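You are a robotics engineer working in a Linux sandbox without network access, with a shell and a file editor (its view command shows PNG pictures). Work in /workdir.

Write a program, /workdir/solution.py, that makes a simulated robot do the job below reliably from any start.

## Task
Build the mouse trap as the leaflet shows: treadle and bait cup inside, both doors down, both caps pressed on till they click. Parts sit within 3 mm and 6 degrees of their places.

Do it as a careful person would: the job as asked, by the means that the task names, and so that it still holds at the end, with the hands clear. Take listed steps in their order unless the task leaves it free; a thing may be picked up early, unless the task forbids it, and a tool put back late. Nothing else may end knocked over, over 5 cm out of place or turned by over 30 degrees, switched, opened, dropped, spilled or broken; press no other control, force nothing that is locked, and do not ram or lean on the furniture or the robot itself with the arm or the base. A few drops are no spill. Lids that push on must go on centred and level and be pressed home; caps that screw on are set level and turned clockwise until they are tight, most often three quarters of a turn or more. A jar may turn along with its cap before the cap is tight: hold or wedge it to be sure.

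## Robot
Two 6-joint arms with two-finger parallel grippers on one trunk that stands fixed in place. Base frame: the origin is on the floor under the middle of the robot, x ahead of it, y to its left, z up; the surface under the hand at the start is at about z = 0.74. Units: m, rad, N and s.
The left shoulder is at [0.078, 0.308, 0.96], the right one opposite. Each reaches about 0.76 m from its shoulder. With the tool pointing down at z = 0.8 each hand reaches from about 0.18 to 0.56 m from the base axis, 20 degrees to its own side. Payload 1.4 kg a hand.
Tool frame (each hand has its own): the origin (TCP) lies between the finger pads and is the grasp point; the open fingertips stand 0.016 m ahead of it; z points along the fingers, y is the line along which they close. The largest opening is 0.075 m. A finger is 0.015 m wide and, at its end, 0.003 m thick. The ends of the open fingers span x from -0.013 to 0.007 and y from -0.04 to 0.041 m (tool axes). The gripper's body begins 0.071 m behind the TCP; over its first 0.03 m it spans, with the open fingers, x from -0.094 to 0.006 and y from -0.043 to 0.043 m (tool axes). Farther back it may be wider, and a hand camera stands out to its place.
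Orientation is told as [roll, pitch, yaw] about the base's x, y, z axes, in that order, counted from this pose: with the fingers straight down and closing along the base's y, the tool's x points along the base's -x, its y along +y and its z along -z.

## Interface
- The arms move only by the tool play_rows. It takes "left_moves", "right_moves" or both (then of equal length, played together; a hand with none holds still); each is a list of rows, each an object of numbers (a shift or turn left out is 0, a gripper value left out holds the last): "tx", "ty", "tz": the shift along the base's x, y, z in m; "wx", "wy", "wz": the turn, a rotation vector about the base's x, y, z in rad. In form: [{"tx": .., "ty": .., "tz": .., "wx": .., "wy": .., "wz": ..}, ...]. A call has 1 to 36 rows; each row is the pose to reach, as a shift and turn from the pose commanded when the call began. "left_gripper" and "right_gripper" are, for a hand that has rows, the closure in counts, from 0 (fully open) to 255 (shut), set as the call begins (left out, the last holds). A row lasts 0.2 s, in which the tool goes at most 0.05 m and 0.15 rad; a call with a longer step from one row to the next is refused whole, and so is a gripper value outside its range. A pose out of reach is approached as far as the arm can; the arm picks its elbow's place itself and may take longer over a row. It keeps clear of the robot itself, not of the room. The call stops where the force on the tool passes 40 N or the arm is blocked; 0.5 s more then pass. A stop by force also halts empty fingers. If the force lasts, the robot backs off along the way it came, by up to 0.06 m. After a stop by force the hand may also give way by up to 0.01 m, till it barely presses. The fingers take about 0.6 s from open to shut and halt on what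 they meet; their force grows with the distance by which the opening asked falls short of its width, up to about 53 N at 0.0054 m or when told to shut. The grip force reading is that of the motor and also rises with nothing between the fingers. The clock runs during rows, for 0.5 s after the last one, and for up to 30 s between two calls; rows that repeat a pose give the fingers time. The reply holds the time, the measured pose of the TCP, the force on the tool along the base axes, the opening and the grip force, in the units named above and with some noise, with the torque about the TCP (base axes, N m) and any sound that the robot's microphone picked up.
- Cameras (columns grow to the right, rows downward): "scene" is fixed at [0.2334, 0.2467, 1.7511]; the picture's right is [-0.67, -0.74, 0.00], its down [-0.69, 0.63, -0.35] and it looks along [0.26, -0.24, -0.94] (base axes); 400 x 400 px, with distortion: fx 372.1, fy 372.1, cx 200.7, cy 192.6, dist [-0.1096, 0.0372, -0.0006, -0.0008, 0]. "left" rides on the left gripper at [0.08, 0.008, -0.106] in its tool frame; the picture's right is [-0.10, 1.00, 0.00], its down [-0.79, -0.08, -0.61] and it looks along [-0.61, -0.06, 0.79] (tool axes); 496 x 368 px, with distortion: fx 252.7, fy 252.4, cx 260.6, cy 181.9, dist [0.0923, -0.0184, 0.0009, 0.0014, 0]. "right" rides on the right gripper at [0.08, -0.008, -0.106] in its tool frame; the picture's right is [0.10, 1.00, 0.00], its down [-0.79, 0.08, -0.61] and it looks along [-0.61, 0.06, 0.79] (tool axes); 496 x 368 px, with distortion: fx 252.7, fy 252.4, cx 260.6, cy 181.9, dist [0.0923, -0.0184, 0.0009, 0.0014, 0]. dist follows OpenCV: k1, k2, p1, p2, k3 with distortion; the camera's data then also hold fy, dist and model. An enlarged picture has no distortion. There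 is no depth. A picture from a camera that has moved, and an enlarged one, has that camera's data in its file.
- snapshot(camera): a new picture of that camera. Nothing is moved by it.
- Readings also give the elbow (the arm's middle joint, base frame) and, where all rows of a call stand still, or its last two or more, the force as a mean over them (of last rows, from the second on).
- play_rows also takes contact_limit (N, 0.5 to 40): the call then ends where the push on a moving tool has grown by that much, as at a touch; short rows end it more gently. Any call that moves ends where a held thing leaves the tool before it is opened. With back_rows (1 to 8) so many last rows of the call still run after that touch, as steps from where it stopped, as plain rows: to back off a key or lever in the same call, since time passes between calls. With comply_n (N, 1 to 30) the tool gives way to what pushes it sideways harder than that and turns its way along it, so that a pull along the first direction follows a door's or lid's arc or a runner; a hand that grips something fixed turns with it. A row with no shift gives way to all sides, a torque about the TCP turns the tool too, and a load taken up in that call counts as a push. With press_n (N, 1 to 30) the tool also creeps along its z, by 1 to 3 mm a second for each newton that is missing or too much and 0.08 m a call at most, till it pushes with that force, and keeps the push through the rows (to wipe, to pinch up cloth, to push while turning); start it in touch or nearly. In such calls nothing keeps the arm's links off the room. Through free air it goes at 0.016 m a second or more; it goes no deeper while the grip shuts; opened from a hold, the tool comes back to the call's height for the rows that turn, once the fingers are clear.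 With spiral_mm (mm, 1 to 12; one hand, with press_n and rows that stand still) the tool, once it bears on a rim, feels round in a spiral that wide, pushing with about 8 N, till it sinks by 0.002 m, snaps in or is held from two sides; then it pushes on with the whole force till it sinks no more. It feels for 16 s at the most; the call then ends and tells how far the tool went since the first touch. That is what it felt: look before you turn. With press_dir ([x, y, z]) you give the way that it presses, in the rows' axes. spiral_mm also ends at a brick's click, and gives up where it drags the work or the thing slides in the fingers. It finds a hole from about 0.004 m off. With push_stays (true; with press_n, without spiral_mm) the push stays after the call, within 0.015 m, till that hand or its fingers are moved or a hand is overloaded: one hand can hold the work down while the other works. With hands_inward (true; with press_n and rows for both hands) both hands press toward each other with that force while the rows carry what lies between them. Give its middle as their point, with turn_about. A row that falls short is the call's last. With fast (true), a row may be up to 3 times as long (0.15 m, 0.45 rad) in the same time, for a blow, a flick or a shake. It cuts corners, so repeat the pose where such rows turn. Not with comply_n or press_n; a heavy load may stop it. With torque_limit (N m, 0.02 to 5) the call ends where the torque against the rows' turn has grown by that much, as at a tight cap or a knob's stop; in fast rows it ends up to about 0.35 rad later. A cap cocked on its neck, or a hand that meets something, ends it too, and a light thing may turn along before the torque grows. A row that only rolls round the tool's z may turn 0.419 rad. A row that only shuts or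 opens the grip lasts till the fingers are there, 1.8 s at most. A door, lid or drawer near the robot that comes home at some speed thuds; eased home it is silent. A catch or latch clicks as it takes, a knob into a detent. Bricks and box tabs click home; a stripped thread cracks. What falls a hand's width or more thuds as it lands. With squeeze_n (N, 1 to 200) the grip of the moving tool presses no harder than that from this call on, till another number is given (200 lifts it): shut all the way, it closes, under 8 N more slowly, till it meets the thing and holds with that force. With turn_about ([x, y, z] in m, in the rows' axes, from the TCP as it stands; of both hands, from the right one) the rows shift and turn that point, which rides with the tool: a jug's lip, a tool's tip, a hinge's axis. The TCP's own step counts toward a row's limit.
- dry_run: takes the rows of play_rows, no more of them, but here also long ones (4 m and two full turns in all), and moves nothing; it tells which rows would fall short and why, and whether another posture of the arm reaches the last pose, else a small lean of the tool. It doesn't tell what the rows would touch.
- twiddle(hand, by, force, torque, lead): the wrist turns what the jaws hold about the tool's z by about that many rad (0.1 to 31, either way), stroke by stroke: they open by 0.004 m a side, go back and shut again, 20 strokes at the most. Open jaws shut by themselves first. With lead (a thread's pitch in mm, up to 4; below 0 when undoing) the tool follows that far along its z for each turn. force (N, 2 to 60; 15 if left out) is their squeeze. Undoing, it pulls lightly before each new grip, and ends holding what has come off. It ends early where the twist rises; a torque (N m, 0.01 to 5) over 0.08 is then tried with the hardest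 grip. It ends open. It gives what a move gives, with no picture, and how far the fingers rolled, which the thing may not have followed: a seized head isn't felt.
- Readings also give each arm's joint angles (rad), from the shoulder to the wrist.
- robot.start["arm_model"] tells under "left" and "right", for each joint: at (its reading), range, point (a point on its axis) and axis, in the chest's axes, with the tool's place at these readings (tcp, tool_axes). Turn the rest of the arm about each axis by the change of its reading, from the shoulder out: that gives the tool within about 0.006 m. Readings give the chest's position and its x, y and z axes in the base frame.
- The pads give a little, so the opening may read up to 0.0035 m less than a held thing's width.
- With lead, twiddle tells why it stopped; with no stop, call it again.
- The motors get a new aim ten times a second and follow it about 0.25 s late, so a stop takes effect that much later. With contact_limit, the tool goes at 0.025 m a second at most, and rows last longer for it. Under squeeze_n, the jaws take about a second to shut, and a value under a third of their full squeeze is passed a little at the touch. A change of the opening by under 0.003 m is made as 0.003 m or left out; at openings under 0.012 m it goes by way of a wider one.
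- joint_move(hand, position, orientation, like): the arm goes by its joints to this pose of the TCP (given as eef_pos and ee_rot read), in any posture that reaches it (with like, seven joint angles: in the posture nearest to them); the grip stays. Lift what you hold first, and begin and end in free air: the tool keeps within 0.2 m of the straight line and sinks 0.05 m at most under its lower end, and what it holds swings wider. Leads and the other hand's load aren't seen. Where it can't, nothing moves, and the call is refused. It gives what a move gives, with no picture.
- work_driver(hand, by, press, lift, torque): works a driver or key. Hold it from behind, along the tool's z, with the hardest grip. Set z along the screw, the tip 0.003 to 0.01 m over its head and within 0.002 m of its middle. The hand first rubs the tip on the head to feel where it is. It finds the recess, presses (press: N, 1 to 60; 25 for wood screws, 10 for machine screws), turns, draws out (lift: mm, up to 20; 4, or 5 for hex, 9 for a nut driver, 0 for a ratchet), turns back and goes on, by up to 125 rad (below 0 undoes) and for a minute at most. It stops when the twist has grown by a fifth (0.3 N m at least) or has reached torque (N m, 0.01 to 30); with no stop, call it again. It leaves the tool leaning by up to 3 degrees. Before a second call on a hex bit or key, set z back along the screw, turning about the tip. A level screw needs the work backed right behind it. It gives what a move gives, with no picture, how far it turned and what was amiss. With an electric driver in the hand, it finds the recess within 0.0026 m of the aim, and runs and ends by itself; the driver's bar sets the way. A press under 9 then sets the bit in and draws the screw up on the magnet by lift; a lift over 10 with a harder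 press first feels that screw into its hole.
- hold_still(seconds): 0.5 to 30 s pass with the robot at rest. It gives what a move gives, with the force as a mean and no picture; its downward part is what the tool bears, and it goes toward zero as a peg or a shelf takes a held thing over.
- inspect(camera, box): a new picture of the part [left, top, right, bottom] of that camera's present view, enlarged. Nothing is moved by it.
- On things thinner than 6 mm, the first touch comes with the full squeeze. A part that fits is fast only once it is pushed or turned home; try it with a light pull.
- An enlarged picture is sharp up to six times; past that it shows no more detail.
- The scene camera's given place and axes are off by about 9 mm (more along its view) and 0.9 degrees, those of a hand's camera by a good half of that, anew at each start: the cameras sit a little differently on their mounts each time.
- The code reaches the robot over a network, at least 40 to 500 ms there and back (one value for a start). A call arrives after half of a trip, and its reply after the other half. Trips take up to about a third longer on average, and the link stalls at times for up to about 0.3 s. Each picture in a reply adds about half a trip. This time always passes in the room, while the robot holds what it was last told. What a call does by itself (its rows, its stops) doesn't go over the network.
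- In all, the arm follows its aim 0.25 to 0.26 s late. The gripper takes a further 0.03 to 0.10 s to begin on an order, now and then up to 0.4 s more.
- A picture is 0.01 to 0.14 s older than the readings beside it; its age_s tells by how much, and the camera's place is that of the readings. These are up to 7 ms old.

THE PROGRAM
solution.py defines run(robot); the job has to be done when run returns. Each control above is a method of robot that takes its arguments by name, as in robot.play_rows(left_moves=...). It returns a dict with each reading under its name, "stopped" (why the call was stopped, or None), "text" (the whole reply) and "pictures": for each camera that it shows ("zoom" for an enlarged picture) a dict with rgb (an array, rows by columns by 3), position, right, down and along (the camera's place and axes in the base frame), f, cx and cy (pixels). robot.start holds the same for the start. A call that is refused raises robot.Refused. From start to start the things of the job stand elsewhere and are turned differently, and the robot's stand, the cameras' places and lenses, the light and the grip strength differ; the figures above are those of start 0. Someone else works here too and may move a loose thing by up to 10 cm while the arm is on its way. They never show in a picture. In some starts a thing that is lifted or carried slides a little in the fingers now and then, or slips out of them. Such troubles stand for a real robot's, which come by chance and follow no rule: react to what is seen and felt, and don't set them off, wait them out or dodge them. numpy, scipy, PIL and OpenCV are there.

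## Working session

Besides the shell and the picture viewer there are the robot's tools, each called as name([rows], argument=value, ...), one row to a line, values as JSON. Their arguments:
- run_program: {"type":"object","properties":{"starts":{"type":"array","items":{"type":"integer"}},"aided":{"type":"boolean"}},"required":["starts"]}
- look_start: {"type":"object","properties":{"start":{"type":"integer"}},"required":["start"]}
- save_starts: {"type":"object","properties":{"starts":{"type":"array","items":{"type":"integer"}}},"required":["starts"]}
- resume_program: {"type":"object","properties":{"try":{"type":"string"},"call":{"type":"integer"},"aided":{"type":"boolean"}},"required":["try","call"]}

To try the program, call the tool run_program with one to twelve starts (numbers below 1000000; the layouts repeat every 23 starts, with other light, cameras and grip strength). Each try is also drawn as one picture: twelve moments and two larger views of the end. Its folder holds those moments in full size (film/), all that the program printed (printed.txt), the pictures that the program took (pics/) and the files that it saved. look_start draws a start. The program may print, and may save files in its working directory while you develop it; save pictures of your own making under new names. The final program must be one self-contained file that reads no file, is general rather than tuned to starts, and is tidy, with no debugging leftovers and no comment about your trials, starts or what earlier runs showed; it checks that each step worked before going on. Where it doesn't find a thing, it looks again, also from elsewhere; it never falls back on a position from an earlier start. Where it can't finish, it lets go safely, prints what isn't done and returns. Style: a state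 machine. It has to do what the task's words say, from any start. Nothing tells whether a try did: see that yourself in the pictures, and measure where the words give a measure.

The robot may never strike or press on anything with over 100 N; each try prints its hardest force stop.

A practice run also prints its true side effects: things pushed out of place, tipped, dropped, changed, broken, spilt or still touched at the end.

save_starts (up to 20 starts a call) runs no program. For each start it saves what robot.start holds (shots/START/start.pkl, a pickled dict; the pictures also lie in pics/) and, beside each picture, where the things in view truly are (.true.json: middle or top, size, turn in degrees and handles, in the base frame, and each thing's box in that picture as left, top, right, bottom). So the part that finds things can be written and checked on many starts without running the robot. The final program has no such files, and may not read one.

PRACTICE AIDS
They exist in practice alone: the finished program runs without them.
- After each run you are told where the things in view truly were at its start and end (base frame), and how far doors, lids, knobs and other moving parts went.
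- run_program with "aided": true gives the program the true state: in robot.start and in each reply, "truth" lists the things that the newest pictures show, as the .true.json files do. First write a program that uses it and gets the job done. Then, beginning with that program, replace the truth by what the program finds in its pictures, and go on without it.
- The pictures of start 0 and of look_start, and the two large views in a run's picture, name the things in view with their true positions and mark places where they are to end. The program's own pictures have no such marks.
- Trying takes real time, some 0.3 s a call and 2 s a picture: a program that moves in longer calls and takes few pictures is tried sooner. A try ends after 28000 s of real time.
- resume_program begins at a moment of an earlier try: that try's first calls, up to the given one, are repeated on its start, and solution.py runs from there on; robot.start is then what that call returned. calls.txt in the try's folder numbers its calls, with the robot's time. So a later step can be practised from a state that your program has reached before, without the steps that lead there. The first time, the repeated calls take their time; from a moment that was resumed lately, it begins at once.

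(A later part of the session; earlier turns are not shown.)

```bash
cd /workdir; wc -l src/*.py; cat dev/build.sh; cat src/a_geo.py src/b_shape.py src/c_vis.py
```

```text
   173 src/a_geo.py
   325 src/b_shape.py
   267 src/c_vis.py
   252 src/d_rig.py
   159 src/e_kinds.py
   271 src/f_find.py
   133 src/g_world.py
   301 src/h_plan.py
   220 src/i_eyes.py
   506 src/j_job.py
  2607 total
#!/bin/bash
# build.sh final | dev | <experiment file>
cd /workdir
case "$1" in
 final) cat src/*.py > solution.py;;
 dev) cat src/*.py dev/hook.py dev/trace.py > solution.py;;
 *) cat src/*.py "$1" dev/hook.py > solution.py;;
esac
python -c "import ast;ast.parse(open('solution.py').read())" && wc -l solution.py
"""Builds the mouse trap of the leaflet with two arms.

Every thing has a small solid model. The scene camera finds the things, the hand cameras measure them by
laying the models' edges on the pictures, and views of the board calibrate both arms as the work goes on.
A state machine plans each step, carries it out under the hand's camera and checks it before the next.
"""
from contextlib import suppress
from copy import copy
from functools import lru_cache

import cv2
import numpy as np
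from scipy.spatial import ConvexHull
from scipy.spatial.transform import Rotation

MM = 1e-3
DEG = np.pi / 180
TABLE_Z = 0.74


# ---------------------------------------------------------------- poses

def unit(v):
    return v / np.maximum(np.linalg.norm(v, axis=-1, keepdims=True), 1e-12)


def turn(axis, angle):
    """Pose (or stack of poses) that turns about axis 0, 1 or 2."""
    c, s = np.cos(angle), np.sin(angle)
    i, j = (axis + 1) % 3, (axis + 2) % 3
    T = np.zeros(np.shape(angle) + (4, 4))
    T[..., axis, axis] = T[..., 3, 3] = 1
    T[..., i, i], T[..., i, j], T[..., j, i], T[..., j, j] = c, -s, s, c
    return T


def shift(x=0.0, y=0.0, z=0.0):
    T = np.eye(4)
    T[:3, 3] = x, y, z
    return T


def pose(R, p=(0, 0, 0)):
    T = shift(*p)
    T[:3, :3] = R
    return T


def flat(x, y, z, yaw):
    return shift(x, y, z) @ turn(2, yaw)


def yaw_of(T):
    return np.arctan2(T[1, 0] - T[0, 1], T[0, 0] + T[1, 1])


def inv(T):
    return pose(T[:3, :3].T, -T[:3, :3].T @ T[:3, 3])


def apply(T, points):
    return np.asarray(points) @ T[:3, :3].T + T[:3, 3]


def exp6(d):
    return pose(Rotation.from_rotvec(d[3:]).as_matrix(), d[:3])


def log6(T):
    return np.r_[T[:3, 3], Rotation.from_matrix(T[:3, :3]).as_rotvec()]


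def gap(A, B):
    """Distance and angle between two poses."""
    d = log6(inv(A) @ B)
    return np.linalg.norm(d[:3]), np.linalg.norm(d[3:])


def blend(A, B, share):
    return A @ exp6(share * log6(inv(A) @ B))


def carried(T):
    """Matrix that takes a small motion told in frame T into T's parent frame."""
    R, A = T[:3, :3], np.zeros((6, 6))
    A[:3, :3] = A[3:, 3:] = R
    A[:3, 3:] = np.cross(T[:3, 3], R.T).T
    return A


def belief(mm, degrees):
    """Information matrix of a pose from its uncertainty along and about its own axes."""
    return np.diag(1 / np.r_[np.ones(3) * mm * MM, np.ones(3) * degrees * DEG] ** 2)


# ---------------------------------------------------------------- arm kinematics

SIDE = {"left": 1.0, "right": -1.0}
DOWN = turn(1, np.pi)
LOW = np.array([-2.583, -1.536, 0.035, -1.536, 0.035, -2.059])
HIGH = np.array([3.019, 2.059, 3.054, 1.536, 3.107, 2.059])
UPPER_ARM, FOREARM, WRIST, TOOL = 0.264, (-0.06, 0, 0.245), 0.074, (0.044, 0, 0.1663)


def arm_base(name):
    return np.array([0.06, 0.3 * SIDE[name], 0.96])


def links(name, q):
    """Frames of the shoulder, elbow, both wrist joints and the tool."""
    s = SIDE[name]
    shoulder = shift(*arm_base(name)) @ turn(2, -s * q[..., 0]) @ shift(0.02) @ turn(1, q[..., 1])
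    elbow = shoulder @ shift(z=UPPER_ARM) @ turn(1, q[..., 2])
    pitch = elbow @ shift(*FOREARM) @ turn(1, q[..., 3])
    swing = pitch @ shift(z=WRIST) @ turn(0, s * (np.pi / 2 - q[..., 4]))
    return shoulder, elbow, pitch, swing, swing @ turn(2, -s * q[..., 5]) @ shift(*TOOL)


def forward(name, q):
    return links(name, q)[-1]


def inverse(name, T):
    """Joint angles for a tool pose or a stack of them; not a number where it is out of reach."""
    s, R = SIDE[name], T[..., :3, :3]
    w = T[..., :3, 3] - R @ TOOL - arm_base(name)
    heading = np.arctan2(w[..., 1], w[..., 0])
    R = turn(2, -heading)[..., :3, :3] @ R
    swing = np.arcsin(np.clip(-R[..., 1, 2], -1, 1))
    pitch = np.arctan2(R[..., 0, 2], R[..., 2, 2]) % (2 * np.pi)
    R = (turn(0, -swing) @ turn(1, -pitch))[..., :3, :3] @ R
    out, up = np.hypot(w[..., 0], w[..., 1]) - 0.02 - WRIST * np.sin(pitch), w[..., 2] - WRIST * np.cos(pitch)
    fore = np.linalg.norm(FOREARM)
    c = (out ** 2 + up ** 2 - UPPER_ARM ** 2 - fore ** 2) / (2 * UPPER_ARM * fore)
    bend = np.where(np.abs(c) <= 1, np.arccos(np.clip(c, -1, 1)), np.nan)
    shoulder = np.arctan2(out, up) - np.arctan2(fore * np.sin(bend), UPPER_ARM + fore * c)
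    elbow = bend + np.arctan2(-FOREARM[0], FOREARM[2])
    return np.stack([-s * heading, shoulder, elbow, pitch - shoulder - elbow, np.pi / 2 - s * swing,
                     -s * np.arctan2(R[..., 1, 0], R[..., 0, 0])], -1)


def within_limits(q, spare, elbow):
    return (q > LOW + spare).all(-1) & (q < HIGH - spare).all(-1) & (q[..., 2] > elbow)


def gravity_load(name, q):
    """Torque of the arm's weight on each joint, in N m."""
    frames = links(name, q)[:4]
    centres = [apply(T, c) for T, c in zip(frames, [(0, 0, 0.13), (-0.05, 0, 0.12), (0, 0, 0.05), (0, 0, 0.06)])]
    axes = [T[:3, 1] for T in frames[:3]] + [-SIDE[name] * frames[3][:3, 0]]
    load = np.zeros(6)
    for j, (T, axis) in enumerate(zip(frames, axes)):
        arm = sum(weight * (c - T[:3, 3]) for weight, c in zip((14.4, 9.6, 7.8, 7.4)[j:], centres[j:]))
        load[j + 1] = arm[0] * axis[1] - arm[1] * axis[0]
    return load


def tool_pose(p, yaw=0.0, lean=0.0):
    """The tool at p, its camera behind it as seen along yaw, its fingers leaning ahead by lean."""
    return flat(*p, yaw) @ turn(1, -lean) @ DOWN


# Balls that cover the arm: frame (as in links), centre and radius.
BALLS = ([(0, (0, 0, z), 0.046) for z in (0, 0.07, 0.14, 0.2, 0.264)]
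         + [(1, (-0.06, 0, z), 0.046) for z in (0.01, 0.07, 0.13, 0.19, 0.245)] + [(3, (0, 0, 0), 0.046)]
         + [(4, (-0.044, 0, -0.115), 0.04), (4, (-0.065, 0, -0.07), 0.055), (4, (-0.02, 0, -0.07), 0.055),
            (4, (-0.01, 0, -0.02), 0.048), (4, (0.085, 0, -0.117), 0.03)])
RADII, ARM_BALLS = np.array([radius for _, _, radius in BALLS]), 11


def balls(name, q):
    frames = links(name, q)
    return np.stack([frames[k][..., :3, :3] @ centre + frames[k][..., :3, 3] for k, centre, _ in BALLS], -2)

# ---------------------------------------------------------------- solid models

# Directions in log colour in which a material stands out from wood and table.
PLAIN, GREY, BLACK = (0, 0, 0), (-0.7, 0, 0.7), (-0.6, -0.6, -0.6)
GREEN, YELLOW, RED = (-0.7, 0.7, 0), (0.3, 0.5, -0.8), (0.7, -0.7, 0)
X, Y, Z = np.eye(3)
WIRE = 2


class Shape:
    """Convex solids, for hiding and clearance, and points along their edges. It is built in mm."""

    def __init__(self, step=3.0, cue=PLAIN):
        self.step, self.cue = step, cue
        self.solids, self.corners, self.rows, self.ribs = [], [], [], []

    def solid(self, points):
        """Adds a solid and returns its edges as (end, end, normal, normal)."""
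        hull = ConvexHull(np.array(points, float))
        N = hull.equations
        self.solids.append(N[np.unique(N.round(4) + 0.0, axis=0, return_index=True)[1]] * [1, 1, 1, MM])
        self.corners.append(hull.points[hull.vertices] * MM)
        edges = [(*hull.points[np.intersect1d(hull.simplices[i], hull.simplices[j])], N[i, :3], N[j, :3])
                 for i, near in enumerate(hull.neighbors) for j in near if j > i and N[i, :3] @ N[j, :3] < 0.999]
        self.ribs += [np.linspace(a, b, int(np.linalg.norm(b - a) / 4) + 2) * MM for a, b, _, _ in edges]
        return edges

    def mark(self, p, tangent, n1, n2, radius, limb, weight, hole=False):
        one = np.ones((len(p), 1))
        self.rows.append(np.hstack([p * MM, one * tangent, one * n1, one * n2,
                                    one * [radius * MM, limb, weight, hole], one * self.cue]))

    def edge(self, a, b, n1, n2, radius=0.0, weight=1.0, limb=0):
        a, b, n1, n2 = (np.array(v, float) for v in (a, b, n1, n2))
        count = max(1, int(np.linalg.norm(b - a) / self.step + 0.37))
        points = a + (np.arange(count)[:, None] + 0.5) / count * (b - a)
        self.mark(points - radius * (n1 + n2) / (1 + n1 @ n2), unit(b - a), n1, n2, radius, limb, weight)

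    def block(self, points, radius=0.0, weight=1.0):
        for edge in self.solid(points):
            if weight:
                self.edge(*edge, radius, weight)

    def box(self, xs, ys, zs, radius=0.0, weight=1.0):
        self.block([(x, y, z) for x in xs for y in ys for z in zs], radius, weight)

    def circle(self, centre, axis, radius, n1=(-1, 0), n2=(0, 1)):
        """n1 and n2 are the normals of its two faces as (outward, along the axis); left out, it is a hole."""
        count = max(12, int(2 * np.pi * radius / self.step))
        a = (np.arange(count)[:, None] + 0.5) * 2 * np.pi / count
        out = np.cos(a) * np.roll(axis, 1) + np.sin(a) * np.roll(axis, 2)
        m1, m2 = (unit(n[0] * out + n[1] * axis) for n in (n1, n2))
        self.mark(centre + radius * out, np.cross(axis, out), m1, m2, 0, 0, 1, hole=n1[0] < 0)

    def rod(self, a, b, radius, weight=1.0):
        for side in (-1, 1):
            self.edge(a, b, np.zeros(3), np.zeros(3), radius, weight, side)

    def wire(self, a, b, across, weight=0.5):
        """A thin wire of a mesh, seen as one line. across points to the next wire. Weight below 0: there is none."""
        self.edge(a, b, across, np.zeros(3), 0, weight, WIRE)

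    def lathe(self, foot, axis, profile, solid=True, seen=True):
        """A convex turned body; profile lists (radius, height) from the foot up."""
        a = np.arange(12)[:, None] * np.pi / 6
        out = np.cos(a) * np.roll(axis, 1) + np.sin(a) * np.roll(axis, 2)
        if solid:
            self.solid(np.vstack([foot + h * axis + r * out for r, h in profile]))
        normals = [(0, -1)] + [(h1 - h0, r0 - r1) for (r0, h0), (r1, h1) in zip(profile, profile[1:])] + [(0, 1)]
        for k, (r, h) in enumerate(profile if seen else []):
            self.circle(foot + h * axis, axis, r, normals[k], normals[k + 1])
            if k and profile[k - 1][0] == r:
                self.rod(foot + profile[k - 1][1] * axis, foot + h * axis, r)

    def done(self, depth=0.1):
        """Packs the solids and drops the edges that lie inside the body or in a flat face of it.

        The shape hides its own edges only from that depth under its surface on.
        """
        self.depth = depth * MM
        if self.solids:
            self.planes = np.vstack(self.solids)
            self.first = np.cumsum([0] + [len(s) for s in self.solids[:-1]])
            ribs = np.vstack(self.ribs)
            self.skin = ribs[np.unique(np.rint(ribs / (2.5 * MM)), axis=0, return_index=True)[1]]
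            self.hull = np.vstack(self.corners)
            self.low, self.high = self.hull.min(0), self.hull.max(0)
            self.middle, self.size = (self.low + self.high) / 2, np.linalg.norm(self.high - self.low)
        if len(self.rows):
            E = np.vstack(self.rows)
            if self.solids and depth < 1:
                n1, n2 = E[:, 6:9], E[:, 9:12]
                sharp = E[:, :3] + E[:, 12:13] * (n1 + n2) / (1 + (n1 * n2).sum(1, keepdims=True))
                a, b, c = (self.distance(sharp + 0.15 * MM * d) < 0 for d in (n1 - n2, n2 - n1, n1 + n2))
                E = E[(E[:, 13] != 0) | (E[:, 15] != 0) | ~(a | b | c) | (c & (a != b))]
            self.rows = E
            self.points, self.tangent, self.n1, self.n2 = E[:, :3], E[:, 3:6], E[:, 6:9], E[:, 9:12]
            self.radius, self.limb, self.weight, self.cues = E[:, 12:13], E[:, 13], E[:, 14], E[:, 16:19]
            self.one_colour = len(np.unique(self.cues, axis=0)) == 1
        return self

    def distance(self, points):
        """A lower bound of each point's distance from the solids; below 0 inside."""
        return np.maximum.reduceat(points @ self.planes[:, :3].T + self.planes[:, 3], self.first, axis=1).min(1)

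    def hides(self, eye, points, grow=0.0):
        """Which points this shape, grown a little, hides from the eye."""
        if not len(points):
            return np.zeros(0, bool)
        rate = (points - eye) @ self.planes[:, :3].T
        rate[np.abs(rate) < 1e-12] = 1e-12
        s = (grow - self.planes[:, :3] @ eye - self.planes[:, 3]) / rate
        enter = np.maximum.reduceat(np.where(rate < 0, s, 0), self.first, axis=1)
        leave = np.minimum.reduceat(np.where(rate > 0, s, 1), self.first, axis=1)
        return (enter < leave).any(1)

    def contour(self, eye):
        """The edge points as the eye sees them: place, facing it, on an outline, outward direction."""
        view = unit(eye - self.points)
        f1, f2 = (self.n1 * view).sum(1), (self.n2 * view).sum(1)
        side, mid = unit(np.cross(self.tangent, view)), unit(self.n1 + self.n2)
        side *= np.sign(np.where(self.limb != 0, self.limb, (side * mid).sum(1)))[:, None]
        rim = (np.abs(self.limb) == 1) | (f1 * f2 < 0)
        facing = np.where(self.limb == WIRE, np.abs((side * mid).sum(1)) > 0.33, rim | (np.maximum(f1, f2) > 0.03))
        return self.points + self.radius * np.where(rim[:, None], side, mid), facing, rim, side


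def joined(bodies):
    """One shape made of (shape, pose) pairs."""
    s = Shape()
    for shape, T in bodies:
        s.solids += [planes @ inv(T) for planes in shape.solids]
        s.corners += [apply(T, corners) for corners in shape.corners]
        s.ribs.append(apply(T, shape.skin))
        turned = [vectors @ T[:3, :3].T for vectors in (shape.tangent, shape.n1, shape.n2)]
        s.rows.append(np.hstack([apply(T, shape.points), *turned, shape.rows[:, 12:]])[shape.limb != WIRE])
    return s.done()


def lowest(shape, T):
    return (shape.hull @ T[2, :3]).min() + T[2, 3]


def laid(shape, T):
    """Pose T raised or lowered till the shape touches the table."""
    return shift(z=TABLE_Z - lowest(shape, T)) @ T


def apart(a, A, b, B, margin):
    """Whether shape a at pose A keeps that far from shape b at pose B."""
    T = inv(B) @ A
    if np.linalg.norm(apply(T, a.middle) - b.middle) > (a.size + b.size) / 2 + margin:
        return True
    for one, other, at in ((a, b, T), (b, a, inv(T))):
        P = apply(at, one.skin)
        P = P[((P > other.low - margin) & (P < other.high + margin)).all(1)]
        if len(P) and other.distance(P).min() < margin:
            return False
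    return True


BOARD_TOP = 14.0
POST_Y, POST_TOP, GUIDE_X, FORK_X, RING_X = 43.0, 73.8, 78.8, -45.0, 38.0
AXLE_X, GUIDE_TOP, TUNNEL_TOP, MESH, PLATE_TOP = -22.0, 78.0, 60.0, 6.35, 3.4


def board_shape():
    """Origin in the middle of the top face, x towards the ring."""
    s = Shape(3.0)
< truncated lines 365-493 >
...53), -11.1), (6.68, b * (w + 14.29), -28)]
        far = [(-4.68, b * w, 16.1), (-17.2, b * w, 2), (-32.63, b * (w + 1.05), -15)]
        for k in range(2):
            s.edge(near[k], near[k + 1], X, (-0.6, 0.8 * b, 0))
            s.edge(far[k], far[k + 1], -b * Y, unit(Z - X))
        s.edge((6, b * (w + 0.3), 16.41), (6, b * (w + 2.52), 16.41), X, Z, weight=3)
    return s.done()


@lru_cache(maxsize=None)
def gripper_of(opening, whole):
    s, w = Shape(), opening / 2
    levels = [(16.4, -4.7, 2.9), (-11, -29, 7.6), (-30, -50, 15.5), (-47, -86, 29), (-63, -90, 29)]
    for b in (-1, 1):
        for pair in zip(levels, levels[1:]):
            s.solid([(x, b * y, z) for z, far, thick in pair for x in (far, 6.5) for y in (w, w + thick)])
    s.box((-94, 7), (-50, 50), (-90, -56), weight=0)
    if whole:
        s.lathe((-44, 0, -195), Z, [(32, 0), (32, 105)], seen=False)
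        s.box((-20, 80), (-14, 14), (-123, -110), weight=0)
        s.solid([(88 + x, y, -117 + z) for y in (-21, 21) for x, z in [(17, 0), (-17, 0), (0, 17), (0, -17)]])
    return s.done()


def gripper_shape(width, whole=True):
    """Fingers and body in the tool frame; the whole of it also has the wrist and the camera."""
    return gripper_of(2 * round(width / MM / 2), whole)

# ---------------------------------------------------------------- measuring in pictures

def sample(image, uv):
    return cv2.remap(image, uv[..., 0].astype(np.float32), uv[..., 1].astype(np.float32), cv2.INTER_LINEAR,
                     borderMode=cv2.BORDER_REPLICATE)


class View:
    """A picture without distortion.

    T is the camera's pose as the robot reports it. Poses are told in the camera's frame till the view is placed.
    """

    def __init__(self, picture):
        self.rgb, self.f = picture["rgb"], picture["f"]
        self.centre = np.array([picture["cx"], picture["cy"]]) - 0.5
        self.size = np.array(self.rgb.shape[1::-1])
        if "dist" in picture:
            K = np.array([[self.f, 0, self.centre[0]], [0, self.f, self.centre[1]], [0, 0, 1]])
            lens = K.copy()
            lens[1, 1] = picture["fy"]
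            self.rgb = cv2.undistort(self.rgb, lens, np.array(picture["dist"], float), None, K)
        u, _, vt = np.linalg.svd(np.array([picture["right"], picture["down"], picture["along"]]).T)
        self.T = pose(u @ vt, picture["position"])
        self.tone = np.sqrt(self.rgb.astype(np.float32) + 6)
        self.blind = np.zeros(self.rgb.shape[:2], np.uint8)
        self.cache, self.at = {}, np.eye(4)

    def placed(self, camera):
        """The same view for poses that are told in the world's frame."""
        view = copy(self)
        view.at = inv(camera)
        return view

    def pixels(self, points):
        return self.centre + self.f * points[..., :2] / np.maximum(points[..., 2:], 1e-3)

    def rays(self, uv):
        uv = np.asarray(uv, float)
        return np.concatenate([(uv - self.centre) / self.f, np.ones(uv.shape[:-1] + (1,))], -1)

    def shows(self, uv, margin=0):
        return (uv >= margin).all(-1) & (uv <= self.size - 1 - margin).all(-1)

    def tints(self, blur):
        """Redness, blueness and lightness of each pixel."""
        if ("tints", blur) not in self.cache:
            light = np.log(cv2.GaussianBlur(self.rgb.astype(np.float32), (0, 0), blur) + 8)
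            self.cache["tints", blur] = cv2.transform(light, np.array([[3, -3, 0], [0, -3, 3], [1, 1, 1]]) / 3)
        return self.cache["tints", blur]

    def smooth(self, blur):
        if blur not in self.cache:
            self.cache[blur] = cv2.GaussianBlur(self.tone, (0, 0), blur)
        return self.cache[blur]

    def field(self, blur):
        """Edge direction, as a doubled angle, times a strength that saturates."""
        if ("field", blur) not in self.cache:
            gx, gy = (cv2.Sobel(self.smooth(1.0), -1, 1 - k, k) / 8 for k in (0, 1))
            xx, yy, xy = (gx * gx).sum(2), (gy * gy).sum(2), (gx * gy).sum(2)
            F = np.dstack([xx - yy, 2 * xy]) / (xx + yy + 0.03)[..., None]
            self.cache["field", blur] = cv2.GaussianBlur(F, (0, 0), blur) * max(1.0, blur / 1.5)
        return self.cache["field", blur]


def outline(view, shape, T, screens=()):
    """The visible edge points of a shape at pose T.

    screens lists (shape, pose, grow) of what may hide it. Returns each point's index, place in the shape,
    pixel, normal in the picture and the colour cue that holds across it.
    """
    T, screens = view.at @ T, [(other, view.at @ at, grow) for other, at, grow in screens]
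    eye = inv(T)[:3, 3]
    P, facing, rim, side = shape.contour(eye)
    C = apply(T, P)
    uv = view.pixels(C)
    i = np.flatnonzero(facing & (C[:, 2] > 0.02) & view.shows(uv, 3))
    i = i[view.blind[uv[i, 1].astype(int), uv[i, 0].astype(int)] == 0]
    sharp = P + shape.radius * (shape.n1 + shape.n2)
    if shape.solids:
        i = i[~shape.hides(eye, sharp[i] + 0.5 * MM * unit(eye - sharp[i]), -shape.depth) | (shape.limb[i] == WIRE)]
    for other, at, grow in screens:
        back, rays = inv(at), unit(C[i])
        near = np.linalg.norm(np.cross(rays, apply(at, other.middle)), axis=1) < other.size / 2 + grow
        near[near] = other.hides(back[:3, 3], apply(back, C[i[near]] - (0.5 * MM + 2 * grow) * rays[near]), grow)
        i = i[~near]
    along = view.pixels(C[i] + 1e-4 * shape.tangent[i] @ T[:3, :3].T) - uv[i]
    long = np.linalg.norm(along, axis=1) > 0.25e-4 * view.f / C[i, 2]
    i, along = i[long], unit(along[long])
    normal = np.c_[along[:, 1], -along[:, 0]]
    outward = view.pixels(C[i] + 1e-4 * side[i] @ T[:3, :3].T) - uv[i]
    normal *= np.where((outward * normal).sum(1) < 0, -1, 1)[:, None]
    cue = shape.cues[i] * rim[i, None]
    if shape.one_colour and shape.solids:
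        beside = sharp[i] + 0.7 * MM * side[i]
        cue[shape.hides(eye, beside + 0.3 * unit(beside - eye), 0.1 * MM - shape.depth)] = 0
    return i, P[i], uv[i], normal, cue


def crossings(view, uv, normal, cue, width, wire):
    """The four strongest edges or wires that cross each normal near its point: offsets in pixels and strengths."""
    blur = 0.7 if width < 2 else 1.2 if width < 5 else 2.0
    step = max(0.5, blur / 2)
    count = int((2.5 * width + 1) / step) + 2
    s = step * np.arange(-count, count + 1)
    line, along = uv[:, None] + s[:, None] * normal[:, None], np.c_[-normal[:, 1], normal[:, 0]][:, None]
    a, b, c = (sample(view.smooth(blur), line + k * 1.5 * blur * along) for k in (-1, 0, 1))
    profile = (a + b + c) / 3
    slope = np.linalg.norm(profile[:, 2:] - profile[:, :-2], axis=2) / (2 * step)
    if wire.any():
        k = np.arange(1, 2 * count)
        left, right = (profile[wire][:, k] - profile[wire][:, np.clip(k + d, 0, 2 * count)] for d in (-4, 4))
        slope[wire] = np.sqrt(np.maximum((left * right).sum(2), 0)) / (4 * step)
    before, mid, after = slope[:, :-2], slope[:, 1:-1], slope[:, 2:]
    askew = np.linalg.norm(c - a, axis=2)[:, 2:-2] / (3 * blur)
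    level = mid * max(blur, 1.0)
    power = level ** 2 / (level ** 2 + 0.15 ** 2) * (1 + 0.1 * np.minimum(level, 2)) / 1.2
    power *= (mid > before) & (mid >= after) & (askew < 0.6 * mid)
    change = np.log(profile[:, :-4] / profile[:, 4:])
    power *= np.clip(1 + 6 * (change * cue[:, None]).sum(2) / (np.linalg.norm(change, axis=2) + 0.01), 0.2, 1)
    offset = s[2:-2] + step * np.clip(0.5 * (before - after) / np.minimum(before - 2 * mid + after, -1e-6), -0.5, 0.5)
    best = np.argsort(-power, axis=1)[:, :4]
    return np.take_along_axis(offset, best, 1), np.take_along_axis(power, best, 1)


def slopes(view, T, P, normal):
    """How each point moves along its normal with a small motion of the shape in its own frame."""
    C = apply(T, P)
    g = np.c_[normal, -(normal * C[:, :2]).sum(1) / C[:, 2]] * (view.f / C[:, 2:]) @ T[:3, :3]
    return np.c_[g, np.cross(P, g)]


class Match:
    """A fitted pose, its information matrix, the share of edge points that agree, and their number."""

    def __init__(self, T, information, quality, count):
        self.T, self.information, self.quality, self.count = T, information, quality, count


def fit(views, shape, T, prior, screens=(), widths=(4, 2.5, 1.5, 1), mean=None):
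    """Moves pose T till the shape's edges lie on those of the pictures, held to mean by the prior."""
    mean = T if mean is None else mean
    for width in widths:
        found = []
        for view in views:
            i, P, uv, normal, cue = outline(view, shape, T, screens)
            if len(i):
                offset, power = crossings(view, uv, normal, cue, width, shape.limb[i] == WIRE)
                found.append((view, P, normal, (uv * normal).sum(1)[:, None] + offset, power, shape.weight[i]))
        if not found:
            return Match(T, prior, 0.0, 0)
        for _ in range(5):
            H, b, agree, count = prior.copy(), -prior @ log6(inv(mean) @ T), 0.0, 0.0
            for view, P, normal, goal, power, weight in found:
                error = goal - (view.pixels(apply(view.at @ T, P)) * normal).sum(1)[:, None]
                like = power * np.exp(-0.5 * (error / width) ** 2)
                share = like / (like.sum(1, keepdims=True) + 0.15) * weight.clip(0)[:, None] / (2 * width ** 2)
                J = slopes(view, view.at @ T, P, normal)
                H += J.T @ (J * share.sum(1)[:, None])
                b += J.T @ (share * error).sum(1)
                agree += weight @ (power * np.exp(-0.5 * (error / 1.2) ** 2)).max(1)
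                count += weight.clip(1e-6).sum()
            T = T @ exp6(np.linalg.solve(H, b))
    return Match(T, H, agree / count, count)


def window(image, low, high):
    """The part of an image between two pixels, black beyond its border."""
    M = np.array([[1, 0, -low[0]], [0, 1, -low[1]]], float)
    return cv2.warpAffine(image, M, (int(high[0] - low[0]), int(high[1] - low[1])), flags=cv2.INTER_NEAREST)


def slide(view, shape, T, reach, screens=(), blur=2.0):
    """The best shift of a shape in the picture within reach pixels, and how well the edges agree there."""
    i, _, uv, n, _ = outline(view, shape, T, screens)
    if len(i) < 8:
        return np.zeros(2), 0.0
    reach, p = int(reach), np.rint(uv).astype(int)
    low, high, weight = p.min(0), p.max(0) + 1, shape.weight[i] / np.abs(shape.weight[i]).sum()
    kernel = np.zeros((high[1] - low[1], high[0] - low[0], 2), np.float32)
    np.add.at(kernel, (p[:, 1] - low[1], p[:, 0] - low[0]),
              np.c_[n[:, 0] ** 2 - n[:, 1] ** 2, 2 * n[:, 0] * n[:, 1]] * weight[:, None])
    score = cv2.matchTemplate(window(view.field(blur), low - reach, high + reach), kernel, cv2.TM_CCORR)
    _, best, _, at = cv2.minMaxLoc(score)
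    return np.array(at, float) - reach, best


def swung(view, shape, T, offset):
    """Pose T swung about the camera so that the shape moves by offset in the picture."""
    uv = np.clip(view.pixels(apply(T, shape.points.mean(0))), 0, view.size)
    return exp6(np.r_[0, 0, 0, np.cross(unit(view.rays(uv)), unit(view.rays(uv + offset)))]) @ T


def glided(view, shape, T, offset, normal):
    """Pose T moved in the plane with that normal so that the shape moves by offset in the picture."""
    middle = apply(T, shape.points.mean(0))
    ray = view.rays(view.pixels(middle) + offset)
    return shift(*(ray * (normal @ middle) / (normal @ ray) - middle)) @ T


def stitched(whole, tiles, scale=2.4):
    """One sharp view made of enlarged tiles, each brought to the exposure of the whole picture."""
    coarse = View(whole)
    big = dict(tiles[0], f=scale * coarse.f, cx=scale * whole["cx"] + 50, cy=scale * whole["cy"] + 50)
    size = tuple(int(scale * n) + 100 for n in coarse.size)

    def spread(rgb, f, cx, cy):
        k = big["f"] / f
        M = np.array([[k, 0, big["cx"] - 0.5 - k * (cx - 0.5)], [0, k, big["cy"] - 0.5 - k * (cy - 0.5)]])
        return cv2.warpAffine(rgb.astype(np.float32), M, size)

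    ground = spread(coarse.rgb, coarse.f, whole["cx"], whole["cy"])
    total, weight = 1e-3 * ground, np.full(ground.shape[:2], 1e-3, np.float32)
    for tile in tiles:
        lens = tile["f"], tile["cx"], tile["cy"]
        fade = np.outer(*(np.minimum(np.arange(n), np.arange(n)[::-1]) for n in tile["rgb"].shape[:2]))
        rgb, fade = spread(tile["rgb"], *lens), spread(fade, *lens)
        a, b = (image[::4, ::4][fade[::4, ::4] > 0] for image in (ground, rgb))
        both = (np.minimum(a, b).min(1) > 20) & (np.maximum(a, b).max(1) < 240)
        if both.any():
            total += fade[..., None] * cv2.transform(rgb, np.diag(np.median(a[both] / b[both], axis=0)))
            weight += fade
    view = View(dict(big, rgb=np.clip(total / weight[..., None], 0, 255).astype(np.uint8)))
    view.blind[weight < 1] = 1
    return view


def silhouette(view, solids, T, low=(0, 0), size=None):
    """Mask of solids, given by their corners, at pose T in the camera's frame, in a window that begins at low."""
    mask = np.zeros((view.size if size is None else size)[::-1], np.uint8)
    for corners in solids:
        C = apply(T, corners)
        if C[:, 2].max() > 0.01:
            uv = np.clip(view.pixels(C) - low, -2e4, 2e4)
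            cv2.fillConvexPoly(mask, cv2.convexHull(np.rint(8 * uv).astype(np.int32)), 1, 8, 3)
    return mask


class Weave:
    """Where a picture shows wire mesh. Its edges fit in many places, a cell apart, but its outline in only one."""

    def __init__(self, view, shape, T, screens):
        depth = max(np.percentile(apply(T, shape.hull)[:, 2], 15), 0.08)
        self.view, self.shape, self.cell = view, shape, MESH * MM * view.f / depth
        slope = np.sqrt(sum((cv2.Sobel(view.smooth(0.8), -1, 1 - k, k) / 8) ** 2 for k in (0, 1)).sum(2))
        grain, disc = np.percentile(slope, 25), cv2.getStructuringElement(cv2.MORPH_ELLIPSE, [int(1.1 * self.cell) | 1] * 2)
        edges = np.clip((slope - 4 * grain) / (0.1 + grain), 0, 1)
        self.odds = 3 * cv2.morphologyEx(edges, cv2.MORPH_CLOSE, disc) - 2
        self.odds[cv2.dilate(sum(silhouette(view, other.corners, at) for other, at, _ in screens), disc) > 0] = 0

    def score(self, T):
        return self.odds[silhouette(self.view, self.shape.corners, T) > 0].sum() / self.cell ** 2

    def cover(self, T, prior):
        """Pose T moved, as the prior allows, till the shape covers the mesh."""
        spread, u = np.linalg.cholesky(np.linalg.inv(prior)), np.zeros(6)
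        for step in (1, 1, 1, 1, 0.5, 0.5, 0.25):
            for axis in step * np.eye(6):
                u = max((u, u - axis, u + axis), key=lambda u: self.score(T @ exp6(spread @ u)) - 0.1 * u @ u)
        return T @ exp6(spread @ u)

    def fit(self, T, prior, screens):
        T = self.cover(T, prior)
        return max((fit([self.view], self.shape, T @ shift(cells * MESH * MM), prior, screens, (3.5, 2.5, 1.5, 1), T)
                    for cells in (0, -0.5, 0.5, -1, 1)), key=lambda match: match.quality + 0.02 * self.score(match.T))
```

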